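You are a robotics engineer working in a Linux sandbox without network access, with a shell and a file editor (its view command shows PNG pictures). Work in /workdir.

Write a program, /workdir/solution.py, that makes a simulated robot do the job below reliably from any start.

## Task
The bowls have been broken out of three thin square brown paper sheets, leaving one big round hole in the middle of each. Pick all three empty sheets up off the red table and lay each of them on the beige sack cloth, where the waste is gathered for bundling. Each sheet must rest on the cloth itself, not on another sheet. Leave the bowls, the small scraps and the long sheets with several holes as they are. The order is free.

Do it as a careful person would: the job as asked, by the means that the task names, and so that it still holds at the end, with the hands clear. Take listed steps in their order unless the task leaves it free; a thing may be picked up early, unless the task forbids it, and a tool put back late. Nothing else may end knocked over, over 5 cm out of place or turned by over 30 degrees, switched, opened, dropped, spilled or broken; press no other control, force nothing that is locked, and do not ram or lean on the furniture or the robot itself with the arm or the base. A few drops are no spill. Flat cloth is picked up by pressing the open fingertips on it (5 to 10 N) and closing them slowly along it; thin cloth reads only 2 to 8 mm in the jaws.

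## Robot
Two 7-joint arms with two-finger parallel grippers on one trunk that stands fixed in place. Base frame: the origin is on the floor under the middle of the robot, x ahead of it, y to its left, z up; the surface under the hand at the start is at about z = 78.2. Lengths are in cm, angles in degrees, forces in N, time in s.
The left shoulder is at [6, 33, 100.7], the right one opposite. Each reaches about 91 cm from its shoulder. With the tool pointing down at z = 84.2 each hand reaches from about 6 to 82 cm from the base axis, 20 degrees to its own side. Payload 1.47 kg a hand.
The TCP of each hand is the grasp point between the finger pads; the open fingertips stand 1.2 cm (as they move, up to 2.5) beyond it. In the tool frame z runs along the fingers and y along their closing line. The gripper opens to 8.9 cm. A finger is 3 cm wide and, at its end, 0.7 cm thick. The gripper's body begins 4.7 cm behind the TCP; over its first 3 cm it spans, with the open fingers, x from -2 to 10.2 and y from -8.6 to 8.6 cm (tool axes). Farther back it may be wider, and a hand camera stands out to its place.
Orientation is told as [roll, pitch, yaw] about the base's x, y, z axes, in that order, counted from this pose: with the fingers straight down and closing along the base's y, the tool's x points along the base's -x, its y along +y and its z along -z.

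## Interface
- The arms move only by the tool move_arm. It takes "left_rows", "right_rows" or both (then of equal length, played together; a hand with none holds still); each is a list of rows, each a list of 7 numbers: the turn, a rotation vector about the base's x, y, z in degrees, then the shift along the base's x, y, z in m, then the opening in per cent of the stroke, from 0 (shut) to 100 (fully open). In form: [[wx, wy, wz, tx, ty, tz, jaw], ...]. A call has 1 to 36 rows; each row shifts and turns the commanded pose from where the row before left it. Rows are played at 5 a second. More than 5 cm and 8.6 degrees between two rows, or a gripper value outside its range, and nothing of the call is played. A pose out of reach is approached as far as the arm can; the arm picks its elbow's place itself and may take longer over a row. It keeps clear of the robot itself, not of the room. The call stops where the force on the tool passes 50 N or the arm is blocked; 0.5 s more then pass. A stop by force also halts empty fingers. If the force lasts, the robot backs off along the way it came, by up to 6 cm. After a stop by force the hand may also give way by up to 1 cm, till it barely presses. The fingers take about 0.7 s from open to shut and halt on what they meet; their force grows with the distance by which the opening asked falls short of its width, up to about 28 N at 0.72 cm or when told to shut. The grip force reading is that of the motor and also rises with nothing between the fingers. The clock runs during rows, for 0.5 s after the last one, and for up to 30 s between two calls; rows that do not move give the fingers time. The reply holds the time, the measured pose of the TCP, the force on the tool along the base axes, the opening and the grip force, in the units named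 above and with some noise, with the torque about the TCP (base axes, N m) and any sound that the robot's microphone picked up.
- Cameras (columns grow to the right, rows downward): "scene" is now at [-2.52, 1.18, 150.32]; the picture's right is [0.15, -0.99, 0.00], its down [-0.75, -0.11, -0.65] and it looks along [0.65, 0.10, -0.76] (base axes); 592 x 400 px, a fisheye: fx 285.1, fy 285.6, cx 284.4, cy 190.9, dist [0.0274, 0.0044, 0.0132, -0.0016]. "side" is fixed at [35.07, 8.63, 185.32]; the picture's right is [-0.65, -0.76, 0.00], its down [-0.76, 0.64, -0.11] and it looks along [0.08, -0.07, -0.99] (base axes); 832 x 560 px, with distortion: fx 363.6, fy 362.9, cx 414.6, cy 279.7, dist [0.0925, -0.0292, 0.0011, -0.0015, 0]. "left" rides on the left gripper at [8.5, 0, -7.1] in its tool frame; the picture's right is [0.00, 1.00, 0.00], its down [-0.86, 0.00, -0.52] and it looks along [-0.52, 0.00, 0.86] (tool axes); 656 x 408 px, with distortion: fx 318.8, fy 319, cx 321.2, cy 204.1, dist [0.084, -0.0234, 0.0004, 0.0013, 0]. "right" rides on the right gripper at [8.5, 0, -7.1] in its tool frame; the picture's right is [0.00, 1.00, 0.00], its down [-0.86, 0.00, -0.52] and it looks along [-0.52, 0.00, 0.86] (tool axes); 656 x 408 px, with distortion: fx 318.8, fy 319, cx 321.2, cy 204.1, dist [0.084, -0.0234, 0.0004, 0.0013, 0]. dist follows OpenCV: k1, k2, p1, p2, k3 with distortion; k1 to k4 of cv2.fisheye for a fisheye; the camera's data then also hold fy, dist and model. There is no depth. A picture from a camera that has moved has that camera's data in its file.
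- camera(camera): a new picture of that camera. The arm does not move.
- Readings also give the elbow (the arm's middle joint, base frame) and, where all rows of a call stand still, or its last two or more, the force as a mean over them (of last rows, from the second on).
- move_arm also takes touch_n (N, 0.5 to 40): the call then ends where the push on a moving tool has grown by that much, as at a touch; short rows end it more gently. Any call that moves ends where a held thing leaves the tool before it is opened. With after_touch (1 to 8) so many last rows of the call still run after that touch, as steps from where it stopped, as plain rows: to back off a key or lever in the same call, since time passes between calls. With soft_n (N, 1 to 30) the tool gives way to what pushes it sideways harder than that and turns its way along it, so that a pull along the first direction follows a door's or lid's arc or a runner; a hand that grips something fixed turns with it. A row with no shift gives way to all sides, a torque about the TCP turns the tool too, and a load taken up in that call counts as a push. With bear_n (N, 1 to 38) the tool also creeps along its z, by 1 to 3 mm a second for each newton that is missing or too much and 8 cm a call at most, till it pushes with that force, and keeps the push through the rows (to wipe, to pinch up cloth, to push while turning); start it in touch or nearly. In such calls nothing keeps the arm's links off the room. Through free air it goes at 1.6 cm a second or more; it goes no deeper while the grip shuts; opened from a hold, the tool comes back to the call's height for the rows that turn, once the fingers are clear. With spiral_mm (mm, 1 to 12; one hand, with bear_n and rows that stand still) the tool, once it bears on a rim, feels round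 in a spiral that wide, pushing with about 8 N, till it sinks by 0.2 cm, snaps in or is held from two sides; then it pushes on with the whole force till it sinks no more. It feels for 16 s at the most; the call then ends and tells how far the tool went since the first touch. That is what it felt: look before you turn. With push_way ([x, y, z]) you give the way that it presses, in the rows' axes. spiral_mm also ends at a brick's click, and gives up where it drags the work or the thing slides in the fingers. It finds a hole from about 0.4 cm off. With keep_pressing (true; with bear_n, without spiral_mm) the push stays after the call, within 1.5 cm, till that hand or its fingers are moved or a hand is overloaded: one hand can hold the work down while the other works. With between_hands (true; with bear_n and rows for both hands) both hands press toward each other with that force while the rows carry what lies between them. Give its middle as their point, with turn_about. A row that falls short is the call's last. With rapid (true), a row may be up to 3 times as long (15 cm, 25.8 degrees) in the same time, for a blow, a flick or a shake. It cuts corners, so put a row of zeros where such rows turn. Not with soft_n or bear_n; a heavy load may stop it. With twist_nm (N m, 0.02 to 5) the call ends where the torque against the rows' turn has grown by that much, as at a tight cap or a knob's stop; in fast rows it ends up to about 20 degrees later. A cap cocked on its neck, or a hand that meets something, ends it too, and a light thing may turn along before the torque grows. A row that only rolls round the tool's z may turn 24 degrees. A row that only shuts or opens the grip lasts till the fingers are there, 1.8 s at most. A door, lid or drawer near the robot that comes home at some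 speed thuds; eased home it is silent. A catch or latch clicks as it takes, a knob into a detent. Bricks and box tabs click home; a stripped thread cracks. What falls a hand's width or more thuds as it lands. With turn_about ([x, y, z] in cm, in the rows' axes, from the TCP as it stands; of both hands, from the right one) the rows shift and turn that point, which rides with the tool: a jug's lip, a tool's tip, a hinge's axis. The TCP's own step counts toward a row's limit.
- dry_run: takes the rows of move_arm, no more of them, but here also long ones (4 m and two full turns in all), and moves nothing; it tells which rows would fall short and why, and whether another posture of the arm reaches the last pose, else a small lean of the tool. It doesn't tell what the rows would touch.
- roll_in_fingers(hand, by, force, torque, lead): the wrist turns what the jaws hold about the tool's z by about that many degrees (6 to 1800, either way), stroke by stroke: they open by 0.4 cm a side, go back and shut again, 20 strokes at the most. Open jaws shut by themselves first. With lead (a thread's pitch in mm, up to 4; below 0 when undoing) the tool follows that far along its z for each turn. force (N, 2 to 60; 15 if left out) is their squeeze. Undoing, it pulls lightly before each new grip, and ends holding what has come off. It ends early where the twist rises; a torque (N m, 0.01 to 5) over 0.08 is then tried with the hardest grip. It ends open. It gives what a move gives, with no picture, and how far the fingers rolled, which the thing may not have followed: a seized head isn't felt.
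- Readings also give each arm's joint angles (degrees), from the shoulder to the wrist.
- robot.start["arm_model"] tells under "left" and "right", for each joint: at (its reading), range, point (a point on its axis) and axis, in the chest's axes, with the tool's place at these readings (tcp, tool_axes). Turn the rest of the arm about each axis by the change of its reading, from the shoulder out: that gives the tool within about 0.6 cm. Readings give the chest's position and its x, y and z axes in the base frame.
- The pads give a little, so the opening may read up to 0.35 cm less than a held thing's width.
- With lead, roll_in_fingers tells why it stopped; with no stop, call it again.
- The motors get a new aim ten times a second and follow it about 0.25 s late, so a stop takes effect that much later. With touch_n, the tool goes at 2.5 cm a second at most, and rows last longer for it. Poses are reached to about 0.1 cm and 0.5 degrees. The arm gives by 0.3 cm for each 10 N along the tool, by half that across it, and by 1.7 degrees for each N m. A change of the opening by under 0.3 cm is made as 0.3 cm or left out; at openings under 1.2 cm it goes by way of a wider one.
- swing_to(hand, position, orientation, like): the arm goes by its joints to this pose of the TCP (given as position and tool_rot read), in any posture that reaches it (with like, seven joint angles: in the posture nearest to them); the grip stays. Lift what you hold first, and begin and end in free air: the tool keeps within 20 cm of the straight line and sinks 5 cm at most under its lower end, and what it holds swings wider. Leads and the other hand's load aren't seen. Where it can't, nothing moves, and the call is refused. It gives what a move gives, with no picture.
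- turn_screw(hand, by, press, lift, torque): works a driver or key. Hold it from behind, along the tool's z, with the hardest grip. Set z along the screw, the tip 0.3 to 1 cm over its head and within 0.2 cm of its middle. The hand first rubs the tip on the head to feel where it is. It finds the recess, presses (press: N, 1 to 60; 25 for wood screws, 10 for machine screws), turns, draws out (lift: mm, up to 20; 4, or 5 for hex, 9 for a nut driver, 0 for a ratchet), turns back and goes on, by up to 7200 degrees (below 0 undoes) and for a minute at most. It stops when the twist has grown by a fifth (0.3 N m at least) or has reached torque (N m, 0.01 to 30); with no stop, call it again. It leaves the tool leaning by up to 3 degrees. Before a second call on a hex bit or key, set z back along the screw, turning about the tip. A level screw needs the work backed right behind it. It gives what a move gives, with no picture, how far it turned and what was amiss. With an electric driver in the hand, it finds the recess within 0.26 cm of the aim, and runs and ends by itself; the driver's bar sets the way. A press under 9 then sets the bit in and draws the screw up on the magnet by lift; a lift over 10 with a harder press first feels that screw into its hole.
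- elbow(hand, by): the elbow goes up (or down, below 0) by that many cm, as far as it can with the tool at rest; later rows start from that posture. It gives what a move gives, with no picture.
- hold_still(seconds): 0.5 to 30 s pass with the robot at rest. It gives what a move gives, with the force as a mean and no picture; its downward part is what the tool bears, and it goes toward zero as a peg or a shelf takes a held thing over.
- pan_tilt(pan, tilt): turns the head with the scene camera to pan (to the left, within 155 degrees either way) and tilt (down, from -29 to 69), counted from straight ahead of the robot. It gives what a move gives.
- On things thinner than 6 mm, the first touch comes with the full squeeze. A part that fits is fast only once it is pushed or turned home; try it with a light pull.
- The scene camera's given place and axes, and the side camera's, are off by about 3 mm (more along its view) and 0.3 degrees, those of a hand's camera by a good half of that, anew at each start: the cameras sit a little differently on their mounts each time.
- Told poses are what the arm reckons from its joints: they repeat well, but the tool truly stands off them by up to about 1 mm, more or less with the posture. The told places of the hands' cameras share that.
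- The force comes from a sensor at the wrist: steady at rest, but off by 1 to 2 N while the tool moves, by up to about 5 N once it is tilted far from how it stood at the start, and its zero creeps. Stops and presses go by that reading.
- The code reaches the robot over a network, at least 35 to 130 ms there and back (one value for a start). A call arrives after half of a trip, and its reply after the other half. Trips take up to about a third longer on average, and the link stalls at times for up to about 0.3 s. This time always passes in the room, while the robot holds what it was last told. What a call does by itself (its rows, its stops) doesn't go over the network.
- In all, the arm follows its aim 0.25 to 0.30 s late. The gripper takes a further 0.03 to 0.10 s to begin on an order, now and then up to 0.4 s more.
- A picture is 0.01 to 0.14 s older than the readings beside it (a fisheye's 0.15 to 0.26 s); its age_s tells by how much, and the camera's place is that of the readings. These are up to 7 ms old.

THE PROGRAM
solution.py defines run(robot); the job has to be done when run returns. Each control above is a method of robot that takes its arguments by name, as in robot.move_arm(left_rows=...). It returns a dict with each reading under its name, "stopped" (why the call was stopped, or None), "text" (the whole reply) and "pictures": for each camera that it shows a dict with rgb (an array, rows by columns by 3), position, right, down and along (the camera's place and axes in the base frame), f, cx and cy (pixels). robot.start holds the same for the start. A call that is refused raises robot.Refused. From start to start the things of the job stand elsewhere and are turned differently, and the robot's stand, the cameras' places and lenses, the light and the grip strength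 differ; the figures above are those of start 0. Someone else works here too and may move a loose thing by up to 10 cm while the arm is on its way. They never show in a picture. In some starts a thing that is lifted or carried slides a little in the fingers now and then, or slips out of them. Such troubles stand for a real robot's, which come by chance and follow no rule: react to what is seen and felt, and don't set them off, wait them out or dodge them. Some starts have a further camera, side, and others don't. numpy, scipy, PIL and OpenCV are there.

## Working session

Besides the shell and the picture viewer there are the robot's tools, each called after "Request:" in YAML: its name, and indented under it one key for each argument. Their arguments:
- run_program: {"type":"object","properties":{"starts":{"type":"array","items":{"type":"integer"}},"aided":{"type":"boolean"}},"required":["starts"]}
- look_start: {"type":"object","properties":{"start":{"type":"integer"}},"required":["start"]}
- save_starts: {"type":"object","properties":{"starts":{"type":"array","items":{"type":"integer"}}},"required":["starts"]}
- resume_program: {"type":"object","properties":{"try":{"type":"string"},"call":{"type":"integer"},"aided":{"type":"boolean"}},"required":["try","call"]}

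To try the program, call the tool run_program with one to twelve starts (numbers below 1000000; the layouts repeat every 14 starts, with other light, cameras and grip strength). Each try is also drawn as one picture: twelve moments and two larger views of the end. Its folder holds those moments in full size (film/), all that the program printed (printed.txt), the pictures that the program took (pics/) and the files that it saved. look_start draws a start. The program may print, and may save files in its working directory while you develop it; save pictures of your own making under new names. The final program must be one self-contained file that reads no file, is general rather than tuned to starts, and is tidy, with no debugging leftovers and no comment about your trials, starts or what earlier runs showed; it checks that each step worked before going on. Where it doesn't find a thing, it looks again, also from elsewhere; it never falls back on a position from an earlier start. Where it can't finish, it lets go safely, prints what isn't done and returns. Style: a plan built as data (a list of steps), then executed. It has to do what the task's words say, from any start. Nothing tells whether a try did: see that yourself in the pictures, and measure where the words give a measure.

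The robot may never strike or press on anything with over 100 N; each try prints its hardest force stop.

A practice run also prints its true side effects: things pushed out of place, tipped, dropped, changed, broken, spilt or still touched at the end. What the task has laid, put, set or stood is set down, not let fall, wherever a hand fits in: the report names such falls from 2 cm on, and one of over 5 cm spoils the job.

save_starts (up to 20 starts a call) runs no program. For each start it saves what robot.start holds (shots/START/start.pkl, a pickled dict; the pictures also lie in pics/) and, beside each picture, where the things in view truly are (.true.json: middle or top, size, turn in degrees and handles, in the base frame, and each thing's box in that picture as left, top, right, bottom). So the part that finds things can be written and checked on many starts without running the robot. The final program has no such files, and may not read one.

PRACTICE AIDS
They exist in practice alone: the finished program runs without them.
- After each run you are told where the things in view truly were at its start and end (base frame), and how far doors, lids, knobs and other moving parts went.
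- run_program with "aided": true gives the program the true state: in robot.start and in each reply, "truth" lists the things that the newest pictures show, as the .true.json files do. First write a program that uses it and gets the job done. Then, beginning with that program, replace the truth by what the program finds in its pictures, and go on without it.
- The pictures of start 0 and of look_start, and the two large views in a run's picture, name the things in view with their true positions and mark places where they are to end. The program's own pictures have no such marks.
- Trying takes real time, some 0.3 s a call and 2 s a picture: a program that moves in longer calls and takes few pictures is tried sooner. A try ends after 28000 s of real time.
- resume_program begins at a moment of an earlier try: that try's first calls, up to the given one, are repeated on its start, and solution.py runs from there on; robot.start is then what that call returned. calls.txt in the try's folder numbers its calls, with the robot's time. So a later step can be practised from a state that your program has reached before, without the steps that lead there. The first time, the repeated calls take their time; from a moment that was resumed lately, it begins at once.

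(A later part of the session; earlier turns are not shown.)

```bash
cd /workdir; R=$(ls -d runs/* | tail -1); cut -c1-260 $R/printed.txt | head -150
```

```text
      . 4.2 l [18.02, 60.06, 108.02] [0.0, -0.1, 0.0] F[-0.4, 0.0, 0.1] w8.87 q[54, -93, -32, 120, -54, 140, -170]  
      . 7.4 r [17.97, -59.92, 107.92] [0.3, -0.1, 0.0] F[0.2, 0.2, 0.2] w8.87 q[55, -94, -31, 120, -54, 140, -169]  
      TRUTH scene [((36.5, 29.0, 78.5), -10.0, 0), ((37.7, 7.7, 78.4), -177.0, 0), ((40.8, -17.6, 78.5), 107.0, 0)] [[80.7, -20.9, 79.0]]
   9.9 look_from_head [] -> [[P(36.2,29.4,78.4 y-10 t0) P(40.6,-17.5,78.4 y16 t0) P(37.3,8.0,78.5 y4 t0)] P(81.0,-20.7,78.7 y-21 t0 h20.1,25.0)]  dry=0
      . 13.6 r [53.99, -20.74, 118.23] [0.0, 0.2, -0.1] F[0.3, -0.3, -0.2] w8.87 q[138, -33, -88, 68, -35, 110, -143]  
  13.6 survey [] ->  laid [] waiting [P(36.2,29.4,78.4 y-10 t0) P(40.6,-17.5,78.4 y16 t0) P(37.3,8.0,78.5 y4 t0)] cloth P(80.8,-20.4,78.7 y-20 t0 h20.0,24.7) edge [-0.0, 29.12] gaps [] margins [] dry=0
  13.6 choose_slide [] -> [P(37.3,8.0,78.5 y4 t0) [32.41, 6.0, 78.45]]  dry=1
      . 17.4 r [39.41, 7.83, 97.16] [0.0, -0.2, 0.1] F[-0.1, 0.2, 0.5] w8.87 q[167, -35, -100, 101, -36, 76, -105]  
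  17.4 measure_sheet [3.0] ->  P(37.4,8.1,78.4 y2 t0) dry=1
      . 20.2 r [37.36, 8.18, 80.97] [0.0, -0.2, 0.2] F[0.0, -0.2, 0.1] w8.87 q[175, -44, -114, 114, -50, 57, -95]  
      . 22.3 r [37.38, 8.18, 79.41] [0.0, -0.2, 0.1] F[0.4, -0.4, 0.6] w8.87 q[175, -47, -115, 114, -53, 56, -93] touch 
      . 23.3 r [37.37, 8.19, 79.41] [0.0, -0.2, 0.1] F[0.4, 0.1, 0.6] w8.87 q[175, -47, -115, 114, -53, 56, -93] touch 
  23.3 enter_hole [right P(37.3,8.0,78.5 y4 t0)] ->  table 78.21 dry=1
      . 25.9 r [29.07, 5.99, 79.4] [0.0, 0.3, 0.1] F[-0.2, -0.1, 1.0] w8.87 q[170, -41, -108, 128, -53, 52, -84]  
      . 27.5 r [30.29, 6.0, 81.46] [0.1, 0.3, 0.1] F[0.0, 0.0, 0.2] w8.87 q[167, -41, -104, 126, -51, 54, -87]  
      . 29.9 r [34.39, 6.01, 97.09] [-0.1, 0.2, -0.3] F[0.2, 0.4, 0.1] w8.87 q[156, -36, -86, 111, -37, 75, -98]  
      TRUTH right [((32.9, 6.2, 78.4), -178.0, 0), ((36.5, 29.0, 78.5), -10.0, 0), ((40.8, -17.6, 78.5), 107.0, 0)] [[80.7, -20.9, 79.0]]
  29.9 measure_sheet [4.0] ->  P(32.8,6.5,78.5 y1 t0) dry=1
  29.9 slide [right [32.41, 6.0, 78.45]] ->  [-0.0, 29.42] dry=1
      . 35.0 r [21.68, 6.17, 87.08] [59.9, -0.2, -89.2] F[0.1, 0.2, -1.6] w4.01 q[134, 10, -41, 139, -66, 62, 51]  
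      . 37.0 r [21.6, 6.34, 81.26] [60.0, -0.3, -88.8] F[-0.1, 0.3, -1.9] w4.01 q[133, 22, -40, 138, -65, 52, 57]  
      . 38.6 r [25.54, 6.36, 78.87] [60.2, 0.1, -88.9] F[-0.1, 0.4, -1.4] w4.01 q[127, 28, -41, 137, -70, 45, 61]  
      . 41.0 r [25.33, 6.4, 83.77] [74.9, 0.0, -88.6] F[-0.2, 0.1, -1.9] w1.16 q[136, 30, -43, 137, -71, 60, 64]  
      . 42.0 r [25.33, 6.4, 83.76] [74.9, 0.0, -88.6] F[0.0, 0.3, -2.1] w0.14 q[136, 30, -43, 137, -71, 60, 64]  
      . 43.0 r [26.71, 6.21, 86.81] [74.8, 0.0, -89.1] F[-0.1, 0.0, -2.2] w0.14 q[136, 23, -46, 138, -74, 62, 60]  
  43.0 take [] ->   dry=2
      . 44.5 r [37.89, 4.09, 86.97] [75.1, 0.1, -90.0] F[-0.3, 0.2, -1.7] w0.14 q[125, 26, -53, 138, -89, 51, 65]  
      TRUTH scene [((36.5, 29.0, 78.5), -10.0, 0), ((40.8, -17.6, 78.5), 107.0, 0), ((46.4, 3.7, 84.8), 180.0, 15)] [[80.7, -20.9, 79.0]]
  45.6 inspect [] ->  H(8.6,-0.1,-2) dry=2
      . 50.9 r [78.82, -32.45, 88.5] [70.0, 0.0, -107.9] F[-0.6, -0.2, -1.9] w0.07 q[41, 50, -47, 90, -144, 11, 95]  
  50.9 carry [P(86.0,-35.1,78.7 y-20 t0)] ->   dry=2
      . 52.6 r [78.82, -32.65, 85.38] [69.9, 0.1, -108.5] F[0.2, 0.3, -1.3] w0.07 q[40, 53, -46, 90, -143, 14, 97]  
      . 53.6 r [78.82, -32.64, 85.37] [69.9, 0.1, -108.5] F[0.0, 0.1, -1.3] w1.19 q[40, 53, -46, 90, -143, 14, 97]  
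      . 56.1 r [78.58, -32.46, 82.82] [54.1, 0.1, -108.0] F[-0.1, 0.2, -1.2] w2.72 q[31, 57, -44, 76, -140, -9, 92]  
      . 58.2 r [78.66, -32.58, 81.51] [54.1, 0.1, -108.0] F[0.1, 0.2, -0.7] w2.72 q[30, 58, -43, 76, -140, -8, 91] touch 
      . 60.7 r [74.33, -31.18, 82.96] [54.1, 0.1, -108.0] F[-0.1, 0.4, -1.3] w2.72 q[37, 48, -43, 90, -142, -2, 90]  
      . 61.9 r [71.45, -30.25, 92.97] [54.0, 0.1, -107.9] F[-0.1, 0.6, -1.0] w2.72 q[51, 41, -60, 95, -138, -13, 86]  
  61.9 lay [P(86.0,-35.1,78.7 y-20 t0)] ->   dry=2
      . 66.3 r [18.19, -59.93, 107.99] [0.2, -0.3, -0.2] F[0.5, 0.2, -0.3] w8.87 q[-108, -8, 37, 105, -175, -81, -72]  
      TRUTH scene [((36.5, 29.0, 78.5), -10.0, 0), ((40.8, -17.6, 78.5), 107.0, 0), ((86.9, -36.0, 79.7), 165.0, 4)] [[80.5, -21.0, 78.9]]
  66.3 look_from_head [] -> [[P(36.2,29.4,78.5 y-10 t0) P(40.6,-17.5,78.5 y16 t0) P(88.4,-36.1,78.5 y-13 t0)] P(80.6,-20.8,78.7 y-21 t0 h20.3,25.2)]  dry=2
      . 70.0 r [42.04, -33.38, 115.01] [0.0, -0.9, -0.2] F[-0.3, 0.2, 0.0] w8.87 q[-159, -10, 153, 75, -175, -95, -5]  
      . 70.8 r [42.41, -32.77, 115.11] [0.0, -1.4, -0.2] F[0.0, 0.0, 0.2] w8.87 q[-158, -11, 153, 74, -175, -95, -4]  
Looking again: the right hand did not get there: out of reach
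      . 73.8 r [17.88, -60.03, 107.97] [0.1, -0.2, 0.0] F[0.0, 0.5, 0.2] w8.87 q[-108, -8, 36, 105, -175, -81, -72]  
  73.8 look_from_head [] -> [[P(36.2,29.4,78.5 y-10 t0) P(40.6,-17.5,78.5 y16 t0) P(88.4,-36.1,78.5 y-13 t0)] P(80.6,-20.8,78.7 y-22 t0 h20.2,25.3)]  dry=2
      . 77.2 r [41.23, -34.48, 114.65] [0.1, 0.2, 0.1] F[0.3, 0.2, 0.4] w8.87 q[-150, -10, 139, 78, -173, -95, -9]  
      . 78.1 r [41.73, -33.65, 114.83] [0.0, -0.3, 0.1] F[0.5, 0.1, 0.2] w8.87 q[-157, -10, 151, 76, -175, -95, -6]  
Looking again: the right hand did not get there: out of reach
      . 81.1 r [18.06, -60.02, 108.09] [0.1, -0.4, 0.2] F[0.5, 0.4, 0.5] w8.87 q[-107, -8, 35, 105, -175, -81, -72]  
  81.1 look_from_head [] -> [[P(36.2,29.4,78.5 y-10 t0) P(40.6,-17.5,78.5 y16 t0) P(88.4,-36.1,78.5 y-13 t0)] P(80.6,-20.8,78.7 y-22 t0 h20.2,25.3)]  dry=2
      . 84.8 r [41.82, -33.69, 114.79] [-0.3, -0.5, -0.1] F[0.0, 0.2, 0.2] w8.87 q[-157, -10, 151, 76, -175, -95, -6]  
      . 85.6 r [42.12, -33.11, 114.96] [-0.3, -1.0, -0.1] F[0.2, 0.4, 0.1] w8.87 q[-156, -10, 150, 75, -175, -95, -5]  
Looking again: the right hand did not get there: out of reach
      . 88.7 r [17.95, -60.04, 107.89] [0.2, 0.0, -0.1] F[0.1, -0.1, 0.8] w8.87 q[-108, -8, 37, 105, -175, -81, -72]  
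  88.7 look_from_head [] -> [[P(36.2,29.3,78.5 y-10 t0) P(40.6,-17.6,78.5 y16 t0) P(88.4,-36.1,78.5 y-13 t0)] P(80.6,-20.8,78.7 y-21 t0 h20.3,25.2)]  dry=2
      . 92.1 r [41.22, -34.5, 114.68] [0.1, 0.0, 0.2] F[0.0, -0.1, 0.2] w8.87 q[-150, -10, 140, 78, -173, -95, -9]  
      . 93.1 r [41.78, -33.71, 114.89] [0.0, -0.4, 0.3] F[0.3, -0.2, 0.0] w8.87 q[-158, -10, 151, 76, -175, -95, -6]  
Looking again: the right hand did not get there: out of reach
      . 96.1 r [17.95, -59.98, 107.98] [0.2, -0.2, 0.0] F[0.0, 0.3, 0.0] w8.87 q[-105, -8, 34, 105, -175, -81, -72]  
  96.1 look_from_head [] -> [[P(36.1,29.4,78.5 y-10 t0) P(40.6,-17.5,78.5 y16 t0) P(88.4,-36.1,78.5 y-13 t0)] P(80.5,-20.8,78.7 y-21 t0 h20.2,25.3)]  dry=2
      . 99.7 r [41.97, -33.35, 114.95] [-0.2, -0.9, -0.2] F[-0.2, 0.0, 0.5] w8.87 q[-157, -10, 151, 76, -175, -95, -5]  
      . 100.5 r [42.25, -32.8, 115.08] [-0.2, -0.9, -0.2] F[0.1, 0.1, 0.3] w8.87 q[-157, -11, 151, 74, -175, -95, -4]  
Looking again: the right hand did not get there: out of reach
      . 103.5 r [18.03, -59.97, 107.95] [0.2, -0.7, 0.1] F[0.4, 0.4, 0.6] w8.87 q[-105, -8, 34, 105, -175, -81, -72]  
 103.5 look_from_head [] -> [[P(36.2,29.4,78.5 y-10 t0) P(40.6,-17.5,78.5 y16 t0) P(88.4,-36.1,78.5 y-12 t0)] P(80.6,-20.8,78.7 y-21 t0 h20.3,25.2)]  dry=2
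      . 107.2 r [41.99, -33.41, 114.87] [0.1, -0.8, -0.1] F[0.3, 0.2, 0.1] w8.87 q[-158, -10, 152, 76, -175, -95, -5]  
      . 108.0 r [42.62, -32.54, 115.07] [0.0, -1.3, -0.1] F[0.0, 0.5, 0.4] w8.87 q[-158, -11, 152, 74, -175, -95, -4]  
Looking again: the right hand did not get there: out of reach
      . 111.1 r [18.01, -60.09, 107.95] [0.2, -0.3, 0.3] F[0.4, 0.4, 0.5] w8.87 q[-106, -7, 35, 105, -175, -81, -72]  
 111.1 look_from_head [] -> [[P(36.2,29.4,78.5 y-10 t0) P(40.6,-17.5,78.5 y16 t0) P(88.4,-36.1,78.5 y-13 t0)] P(80.6,-20.8,78.7 y-20 t0 h20.2,25.3)]  dry=2
      . 114.7 r [41.89, -33.39, 115.06] [0.2, -0.9, -0.1] F[0.2, 0.2, 0.7] w8.87 q[-158, -10, 152, 76, -175, -95, -5]  
      . 115.5 r [42.27, -32.79, 115.11] [0.1, -1.4, -0.1] F[0.0, 0.5, 0.4] w8.87 q[-158, -10, 152, 75, -175, -95, -4]  
Looking again: the right hand did not get there: out of reach
      . 119.2 r [18.05, -59.97, 107.93] [-0.1, 0.2, -0.1] F[0.6, 0.4, 0.7] w8.87 q[-107, -8, 36, 105, -176, -81, -72]  
 119.2 look_from_head [] -> [[P(36.1,29.4,78.5 y-10 t0) P(40.6,-17.5,78.5 y16 t0) P(88.4,-36.1,78.5 y-12 t0)] P(80.6,-20.7,78.7 y-21 t0 h20.2,25.3)]  dry=2
      . 123.8 r [41.93, -33.37, 114.92] [0.3, -0.7, 0.1] F[0.0, -0.1, 0.2] w8.87 q[-159, -10, 153, 76, -175, -95, -5]  
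      . 124.5 r [42.4, -32.51, 115.14] [0.2, -1.7, 0.1] F[0.0, 0.1, 0.2] w8.87 q[-158, -10, 153, 74, -175, -94, -4]  
Looking again: the right hand did not get there: out of reach
      . 127.5 r [18.03, -60.03, 108.1] [0.2, 0.0, 0.1] F[0.7, 0.3, 0.3] w8.87 q[-106, -8, 36, 105, -176, -82, -72]  
 127.5 look_from_head [] -> [[P(36.2,29.4,78.5 y-10 t0) P(40.6,-17.5,78.5 y16 t0) P(88.4,-36.1,78.5 y-13 t0)] P(80.8,-20.8,78.7 y-21 t0 h20.4,25.2)]  dry=2
      . 130.9 r [41.34, -34.43, 114.69] [-0.1, 0.1, -0.1] F[0.4, 0.0, 0.1] w8.87 q[-150, -10, 140, 77, -174, -95, -9]  
      . 131.8 r [41.88, -33.49, 114.9] [-0.2, -0.9, -0.1] F[0.4, 0.0, 0.1] w8.87 q[-157, -10, 150, 76, -175, -94, -5]  
Looking again: the right hand did not get there: out of reach
      . 135.5 r [18.03, -60.0, 108.07] [0.0, -0.2, -0.2] F[0.3, 0.3, 0.3] w8.87 q[-108, -8, 36, 105, -175, -81, -72]  
 135.5 look_from_head [] -> [[P(36.1,29.4,78.5 y-10 t0) P(40.6,-17.5,78.5 y16 t0) P(88.4,-36.1,78.5 y-13 t0)] P(80.6,-20.7,78.7 y-21 t0 h20.1,25.3)]  dry=2
      . 139.7 r [41.17, -34.48, 114.62] [0.0, 0.2, 0.0] F[0.3, 0.2, 0.2] w8.87 q[-151, -10, 141, 78, -174, -95, -8]  
      . 140.6 r [41.72, -33.66, 114.79] [-0.1, -0.3, 0.0] F[0.5, 0.0, 0.0] w8.87 q[-158, -10, 152, 76, -175, -95, -6]  
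Looking again: the right hand did not get there: out of reach
      . 143.5 r [18.02, -59.96, 108.02] [0.2, -0.1, 0.1] F[0.6, 0.0, 0.4] w8.87 q[-106, -8, 35, 105, -175, -81, -72]  
 143.5 look_from_head [] -> [[P(36.1,29.4,78.5 y-10 t0) P(40.6,-17.6,78.5 y16 t0) P(88.4,-36.1,78.5 y-13 t0)] P(80.5,-20.8,78.7 y-21 t0 h20.3,25.2)]  dry=2
      . 147.2 r [41.95, -33.43, 114.97] [0.1, -0.9, 0.0] F[0.5, -0.2, 0.4] w8.87 q[-158, -10, 151, 76, -175, -95, -6]  
      . 148.0 r [42.31, -32.88, 115.11] [0.0, -1.4, 0.0] F[0.6, 0.3, 0.2] w8.87 q[-157, -11, 151, 75, -175, -95, -5]  
Looking again: the right hand did not get there: out of reach
      . 151.0 r [17.95, -59.98, 107.99] [0.0, -0.1, 0.1] F[0.4, 0.3, 0.1] w8.87 q[-107, -8, 36, 105, -175, -81, -72]  
 151.0 look_from_head [] -> [[P(36.2,29.4,78.5 y-10 t0) P(40.6,-17.5,78.5 y16 t0) P(88.4,-36.1,78.5 y-13 t0)] P(80.5,-20.8,78.7 y-21 t0 h20.3,25.2)]  dry=2
      . 154.4 r [41.1, -34.45, 114.63] [-0.1, 0.2, -0.2] F[0.4, 0.1, -0.1] w8.87 q[-149, -10, 139, 78, -174, -95, -9]  
      . 155.3 r [41.68, -33.59, 114.85] [-0.2, -0.3, -0.1] F[0.1, -0.1, 0.1] w8.87 q[-158, -10, 151, 76, -175, -95, -5]  
Looking again: the right hand did not get there: out of reach
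      . 158.2 r [17.95, -60.0, 108.07] [0.1, -0.5, 0.1] F[0.3, 0.3, -0.3] w8.87 q[-106, -8, 34, 105, -175, -81, -72]  
 158.2 look_from_head [] -> [[P(36.2,29.4,78.5 y-10 t0) P(40.6,-17.5,78.5 y16 t0) P(88.3,-36.1,78.5 y-12 t0)] P(80.5,-20.8,78.7 y-21 t0 h20.2,25.2)]  dry=2
      . 162.0 r [41.93, -33.45, 114.94] [0.2, -0.9, 0.0] F[0.1, 0.2, 0.1] w8.87 q[-159, -10, 153, 76, -175, -95, -5]  
      . 162.8 r [42.53, -32.59, 115.14] [0.1, -1.4, 0.0] F[0.1, 0.2, -0.1] w8.87 q[-158, -11, 152, 74, -175, -95, -4]  
Looking again: the right hand did not get there: out of reach
Not done: only 0 of 3 sheets lie on the cloth.
```

```bash
cd /workdir/dev; cat build.sh; cat p1_head.py p2_vision.py
```

```text
#!/bin/sh
cd /workdir/dev
if [ "$1" = final ]; then cat p1_head.py p2_vision.py p3_arms.py p4_job.py > ../solution.py
else cat p1_head.py p2_vision.py p3_arms.py p4_job.py p9_debug.py $2 > ../solution.py; fi
python3 -c "import ast;ast.parse(open('/workdir/solution.py').read())"
"""Lay the three holed paper sheets side by side on the sack cloth.

A sheet is too thin to pinch off the table, so it is slid by its hole part way over the
table's front edge, taken there by its faces, carried low, and laid down far edge first.
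Lengths are in cm, angles in degrees, places in the robot's base frame.
"""
from dataclasses import dataclass

import cv2
import numpy as np
from scipy import ndimage
from scipy.optimize import least_squares
from scipy.spatial.transform import Rotation

UP = np.array([0.0, 0.0, 1.0])

SHEET_COUNT = 3
HALF_SIDE = 9.0
HOLE_RADIUS = 6.5
SHEET_RISE = 0.25           # a sheet's middle plane over the table
CLOTH_RISE = 0.5            # the cloth's hem over the table
LAID_RISE = 1.5             # a sheet's middle plane on the wavy cloth
TABLE_GUESS = 78.2          # replaced by the height felt at the first touch

BROWN = 0.065               # yellowness, over the table's, from which a pixel is paper
RED = 0.06                  # redness from which a pixel is table


class Failed(Exception):
    """A step did not do what it should."""


def turn(axis, degrees):
    return Rotation.from_euler(axis, degrees, degrees=True).as_matrix()


def heading(degrees):
    return turn("z", degrees)[:, 0]


def wrap(degrees, period):
    return (degrees + period / 2) % period - period / 2


def on_level(point, z):
    return np.array([point[0], point[1], z], float)


def apart(a, b):
    return float(np.hypot(a[0] - b[0], a[1] - b[1]))


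# ---------------------------------------------------------------------------- seeing

@dataclass
class Patch:
    """A flat rectangle: its middle, its axes (columns, the last one normal), its half sides."""
    centre: np.ndarray
    axes: np.ndarray
    half: tuple = (HALF_SIDE, HALF_SIDE)

    @property
    def yaw(self):
        return float(np.degrees(np.arctan2(self.axes[1, 0], self.axes[0, 0])))

    def world(self, local):
        return self.centre + np.asarray(local, float) @ self.axes[:, :2].T

    def local(self, points):
        return (np.asarray(points, float) - self.centre) @ self.axes[:, :2]

    def corners(self):
        return self.world(np.array([[1, 1], [-1, 1], [-1, -1], [1, -1]]) * self.half)

    def grid(self, cell):
        """Points all over the patch; the first index runs along its first axis."""
        a, b = (np.arange(-h, h + cell / 2, cell) for h in self.half)
        return self.world(np.stack(np.meshgrid(a, b, indexing="ij"), axis=-1))

    def margin(self, other):
        """How far the other patch stays inside this one (below 0: it sticks out)."""
        return float((np.array(self.half) - np.abs(self.local(other.corners()))).min())

    def gap(self, other):
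        """The clear width between two patches, seen from above (below 0: they overlap)."""
        ways = np.array([heading(p.yaw + k) for p in (self, other) for k in (0, 90)]).T
        a, b = self.corners() @ ways, other.corners() @ ways
        return float(np.maximum(a.min(0) - b.max(0), b.min(0) - a.max(0)).max())


class View:
    """One picture, with its colours split into the measures that tell the things apart."""

    def __init__(self, picture):
        self.picture = picture
        self.position = np.array(picture["position"], float)
        self.axes = np.array([picture[k] for k in ("right", "down", "along")], float).T
        r, g, b = cv2.split(cv2.GaussianBlur(picture["rgb"].astype(np.float32), (0, 0), 0.7))
        self.light = r + g + b
        self.red = (r - g) / (self.light + 100)
        self.yellow = (g - b) / (self.light + 100)
        table = (self.red > RED) & (self.red > 2 * self.yellow)
        if table.sum() > 500:
            self.yellow -= np.median(self.yellow[table])

    def pixels(self, points):
        """Columns and rows of base-frame points; far outside where the lens cannot see them."""
        p = self.picture
        x, y, z = np.moveaxis((points - self.position) @ self.axes, -1, 0)
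        k = list(p.get("dist", [])) + [0.0] * 5
        off = np.arctan2(np.hypot(x, y), z)
        if p.get("model") == "fisheye":
            seen = off < 1.1
            bent = off * np.polyval([k[3], k[2], k[1], k[0], 1.0], off ** 2)
            u, v = (w * bent / np.maximum(np.hypot(x, y), 1e-9) for w in (x, y))
        else:
            seen = off < 0.95
            a, b = (np.where(seen, w / np.maximum(z, 1e-9), 0.0) for w in (x, y))
            r2 = a * a + b * b
            gain = np.polyval([k[4], k[1], k[0], 1.0], r2)
            u = a * gain + 2 * k[2] * a * b + k[3] * (r2 + 2 * a * a)
            v = b * gain + 2 * k[3] * a * b + k[2] * (r2 + 2 * b * b)
        return (np.where(seen, p["f"] * u + p["cx"], -99.0),
                np.where(seen, p.get("fy", p["f"]) * v + p["cy"], -99.0))

    def sample(self, points, *layers):
        """The layers' values at base-frame points, NaN outside the picture."""
        columns, rows = self.pixels(points)
        values = [ndimage.map_coordinates(layer, [rows, columns], order=1, cval=np.nan)
                  for layer in layers]
        return values if len(values) > 1 else values[0]


def sheet_template(yaw, cell):
    """Weights that sum to 1 over a brown square with a clear hole and clear surroundings."""
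    span = np.arange(-16, 16 + cell / 2, cell)
    local = np.stack(np.meshgrid(span, span, indexing="ij"), axis=-1) @ turn("z", yaw)[:2, :2]
    radius, box = np.linalg.norm(local, axis=-1), np.abs(local).max(-1)
    paper = (radius > HOLE_RADIUS + 0.3) & (box < HALF_SIDE - 0.3)
    hole = radius < HOLE_RADIUS - 0.8
    around = (box > HALF_SIDE + 0.8) & (box < HALF_SIDE + 2.2)
    weights = paper / paper.sum() - 0.7 * hole / hole.sum() - 0.5 * around / around.sum()
    return weights.astype(np.float32)


def find_sheets(view, area, least=0.5):
    """The sheets that lie in the plane of a patch, best match first."""
    cell, yaws = 0.5, np.arange(-45, 45, 5.0)
    points = area.grid(cell)
    brown = (view.sample(points, view.yellow) > BROWN).astype(np.float32)
    scores = np.array([cv2.filter2D(brown, -1, sheet_template(yaw, cell),
                                    borderType=cv2.BORDER_CONSTANT) for yaw in yaws])
    sheets = []
    while scores.max() > least:
        k, i, j = np.unravel_index(scores.argmax(), scores.shape)
        sheets.append(Patch(points[i, j], area.axes @ turn("z", yaws[k])))
        scores[:, np.linalg.norm(points - points[i, j], axis=-1) < 7.0] = 0.0
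    return sheets


def sheet_outline():
    """Points along a sheet's sides and hole, and the way off the paper at each."""
    along = np.linspace(-7.5, 7.5, 16)
    sides = [heading(a)[:2] for a in (0, 90, 180, 270)]
    spokes = [heading(a)[:2] for a in np.arange(0, 360, 6)]
    points = [HALF_SIDE * n + t * np.array([-n[1], n[0]]) for n in sides for t in along]
    points += [HOLE_RADIUS * n for n in spokes]
    return np.array(points), np.array([n for n in sides for _ in along] + [-n for n in spokes])


def trace_outline(view, sheet, reach):
    """Which outline points have a paper edge within reach, and where those edges are."""
    points, ways = sheet_outline()
    offsets = np.linspace(-reach, reach, 31)
    probes = sheet.world(points[:, None] + offsets[:, None] * ways[:, None])
    profile = view.sample(probes, view.yellow)
    inner, outer = profile[:, :3].mean(1), profile[:, -3:].mean(1)
    found = (inner > BROWN) & (inner - outer > 0.035) & np.isfinite(profile).all(1)
    share = np.clip((profile[found] - outer[found, None]) / (inner - outer)[found, None], 0, 1)
    shift = reach * (2 * share.mean(1) - 1)
    return found, sheet.world(points[found] + shift[:, None] * ways[found])


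def fit_sheet(view, sheet, loose=False, least=0.4):
    """Fit the outline to the picture: in the sheet's plane, or also in height and tilt."""
    _, ways = sheet_outline()
    on_hole = np.arange(len(ways)) >= 64
    first, change = sheet, np.zeros(6)
    stiffness = np.array([0, 0, 0.25, 0.03, 0.03, 0] if loose else [0, 0, 50, 50, 50, 0])

    def changed(c):
        twist = Rotation.from_rotvec(c[3:], degrees=True).as_matrix()
        return Patch(first.centre + first.axes @ c[:3], first.axes @ twist)

    def misses(c, found, rays):
        pose = changed(c)
        normal = pose.axes[:, 2]
        depth = (pose.centre - view.position) @ normal / (rays @ normal)
        hits = pose.local(view.position + depth[:, None] * rays)
        return np.where(on_hole[found], np.linalg.norm(hits, axis=1) - HOLE_RADIUS,
                        (hits * ways[found]).sum(1) - HALF_SIDE)

    for reach in (1.4, 1.1, 0.9):
        found, edges = trace_outline(view, sheet, reach)
        if found.mean() < least * 0.6:
            return None
        rays = edges - view.position
        change = least_squares(lambda c: np.r_[misses(c, found, rays), stiffness * c], change,
                               loss="soft_l1", f_scale=0.25).x
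        sheet = changed(change)
    agreeing = (np.abs(misses(change, found, rays)) < 0.5).sum()
    return sheet if agreeing >= least * len(ways) else None


def find_edge(view, z, y_from, y_to):
    """The table's front edge as the factors of x = a * y + b, or None."""
    cell = 0.1
    strip = Patch(np.array([32.0, (y_from + y_to) / 2, z]), np.eye(3), (20, (y_to - y_from) / 2))
    points = strip.grid(cell)[:, ::5]
    red, yellow = view.sample(points, view.red, view.yellow)
    table = ndimage.binary_opening((red > RED) & (yellow < 0.035), np.ones((12, 1)))
    rows, columns = table.argmax(0), np.arange(table.shape[1])
    before = np.maximum(rows - 8, 0)
    bare = (rows > 8) & (red[before, columns] < 0.7 * RED)
    x, y = points[rows[bare], columns[bare], :2].T
    if len(x) < 12:
        return None
    lines = [(a, b) for a in np.linspace(-0.15, 0.15, 31) for b in (x - a * y)[::2]]
    near = max((np.abs(x - a * y - b) < 0.35 for a, b in lines), key=np.sum)
    if near.sum() < max(12, 0.5 * len(x)) or np.ptp(y[near]) < 12:
        return None
    return np.polyfit(y[near], x[near], 1)


def fit_rectangle(points, votes, patch):
    """Turn a patch and move its sides, so that it holds the largest sum of votes."""
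    near = np.all(np.abs(patch.local(points)) < np.array(patch.half) + 7, axis=-1) & (votes != 0)
    points, votes = points[near], votes[near]
    fits = []
    for yaw in patch.yaw + np.arange(-8, 8.1, 0.5):
        frame = Patch(patch.centre, turn("z", yaw))
        local = frame.local(points)
        bounds = np.array([[-h, h] for h in patch.half])
        for axis in (0, 1, 0, 1):
            low, high = bounds[1 - axis]
            band = (local[:, 1 - axis] > low) & (local[:, 1 - axis] < high)
            order = np.argsort(local[band, axis])
            places, total = local[band, axis][order], np.cumsum(votes[band][order])
            start = np.where(places < 0, total, np.inf).argmin()
            end = np.where(places > 0, total, -np.inf).argmax()
            bounds[axis] = places[start], places[end]
        fits.append((total[end] - total[start],
                     Patch(frame.world(bounds.mean(1)), frame.axes, tuple(np.ptp(bounds, 1) / 2))))
    return max(fits, key=lambda fit: fit[0])[1]


def find_cloth(view, z, sheets, rough=None):
    """The largest beige rectangle in reach; its first axis points away from the robot."""
    cell = 0.5
    points = Patch(np.array([80.0, 0.0, z]), np.eye(3), (50, 80)).grid(cell)
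    red, yellow, light = view.sample(points, view.red, view.yellow, view.light)
    covered = np.zeros(red.shape, bool)
    for sheet in sheets:
        covered |= np.abs(sheet.local(points)).max(-1) < HALF_SIDE + 1.0
    table = (red > RED) & (yellow < 0.035)
    if not table.any():
        return None
    usual = np.median(light[table])
    beige = (red - yellow < 0.45 * np.median((red - yellow)[table])) & (light > 1.1 * usual)
    beige &= (yellow > -0.005) & (yellow < BROWN) & ~covered
    if rough is None:
        solid = ndimage.binary_opening(ndimage.binary_closing(beige | covered, iterations=2),
                                       iterations=6)
        labels, count = ndimage.label(solid)
        if not count:
            return None
        largest = 1 + np.argmax(ndimage.sum(beige, labels, range(1, count + 1)))
        spots = points[labels == largest][:, :2].astype(np.float32)
        middle, sides, angle = cv2.minAreaRect(spots)
        yaw = wrap(angle, 90)
        sides = sides[::-1] if round((angle - yaw) / 90) % 2 else sides
        rough = Patch(on_level(middle, z), turn("z", yaw), (sides[0] / 2, sides[1] / 2))
    hidden = covered | ~(light > 0.45 * usual)
    votes = np.where(hidden, 0.0, np.where(beige, 1.0, -1.0))
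    if min(rough.half) < HALF_SIDE:
        return None
    cloth = fit_rectangle(points, votes, fit_rectangle(points, votes, rough))
    inside = np.all(np.abs(cloth.local(points)) < cloth.half, axis=-1)
    if min(cloth.half) < 1.8 * HALF_SIDE or votes[inside].sum() < 0.6 * (~hidden)[inside].sum():
        return None
    return cloth
```

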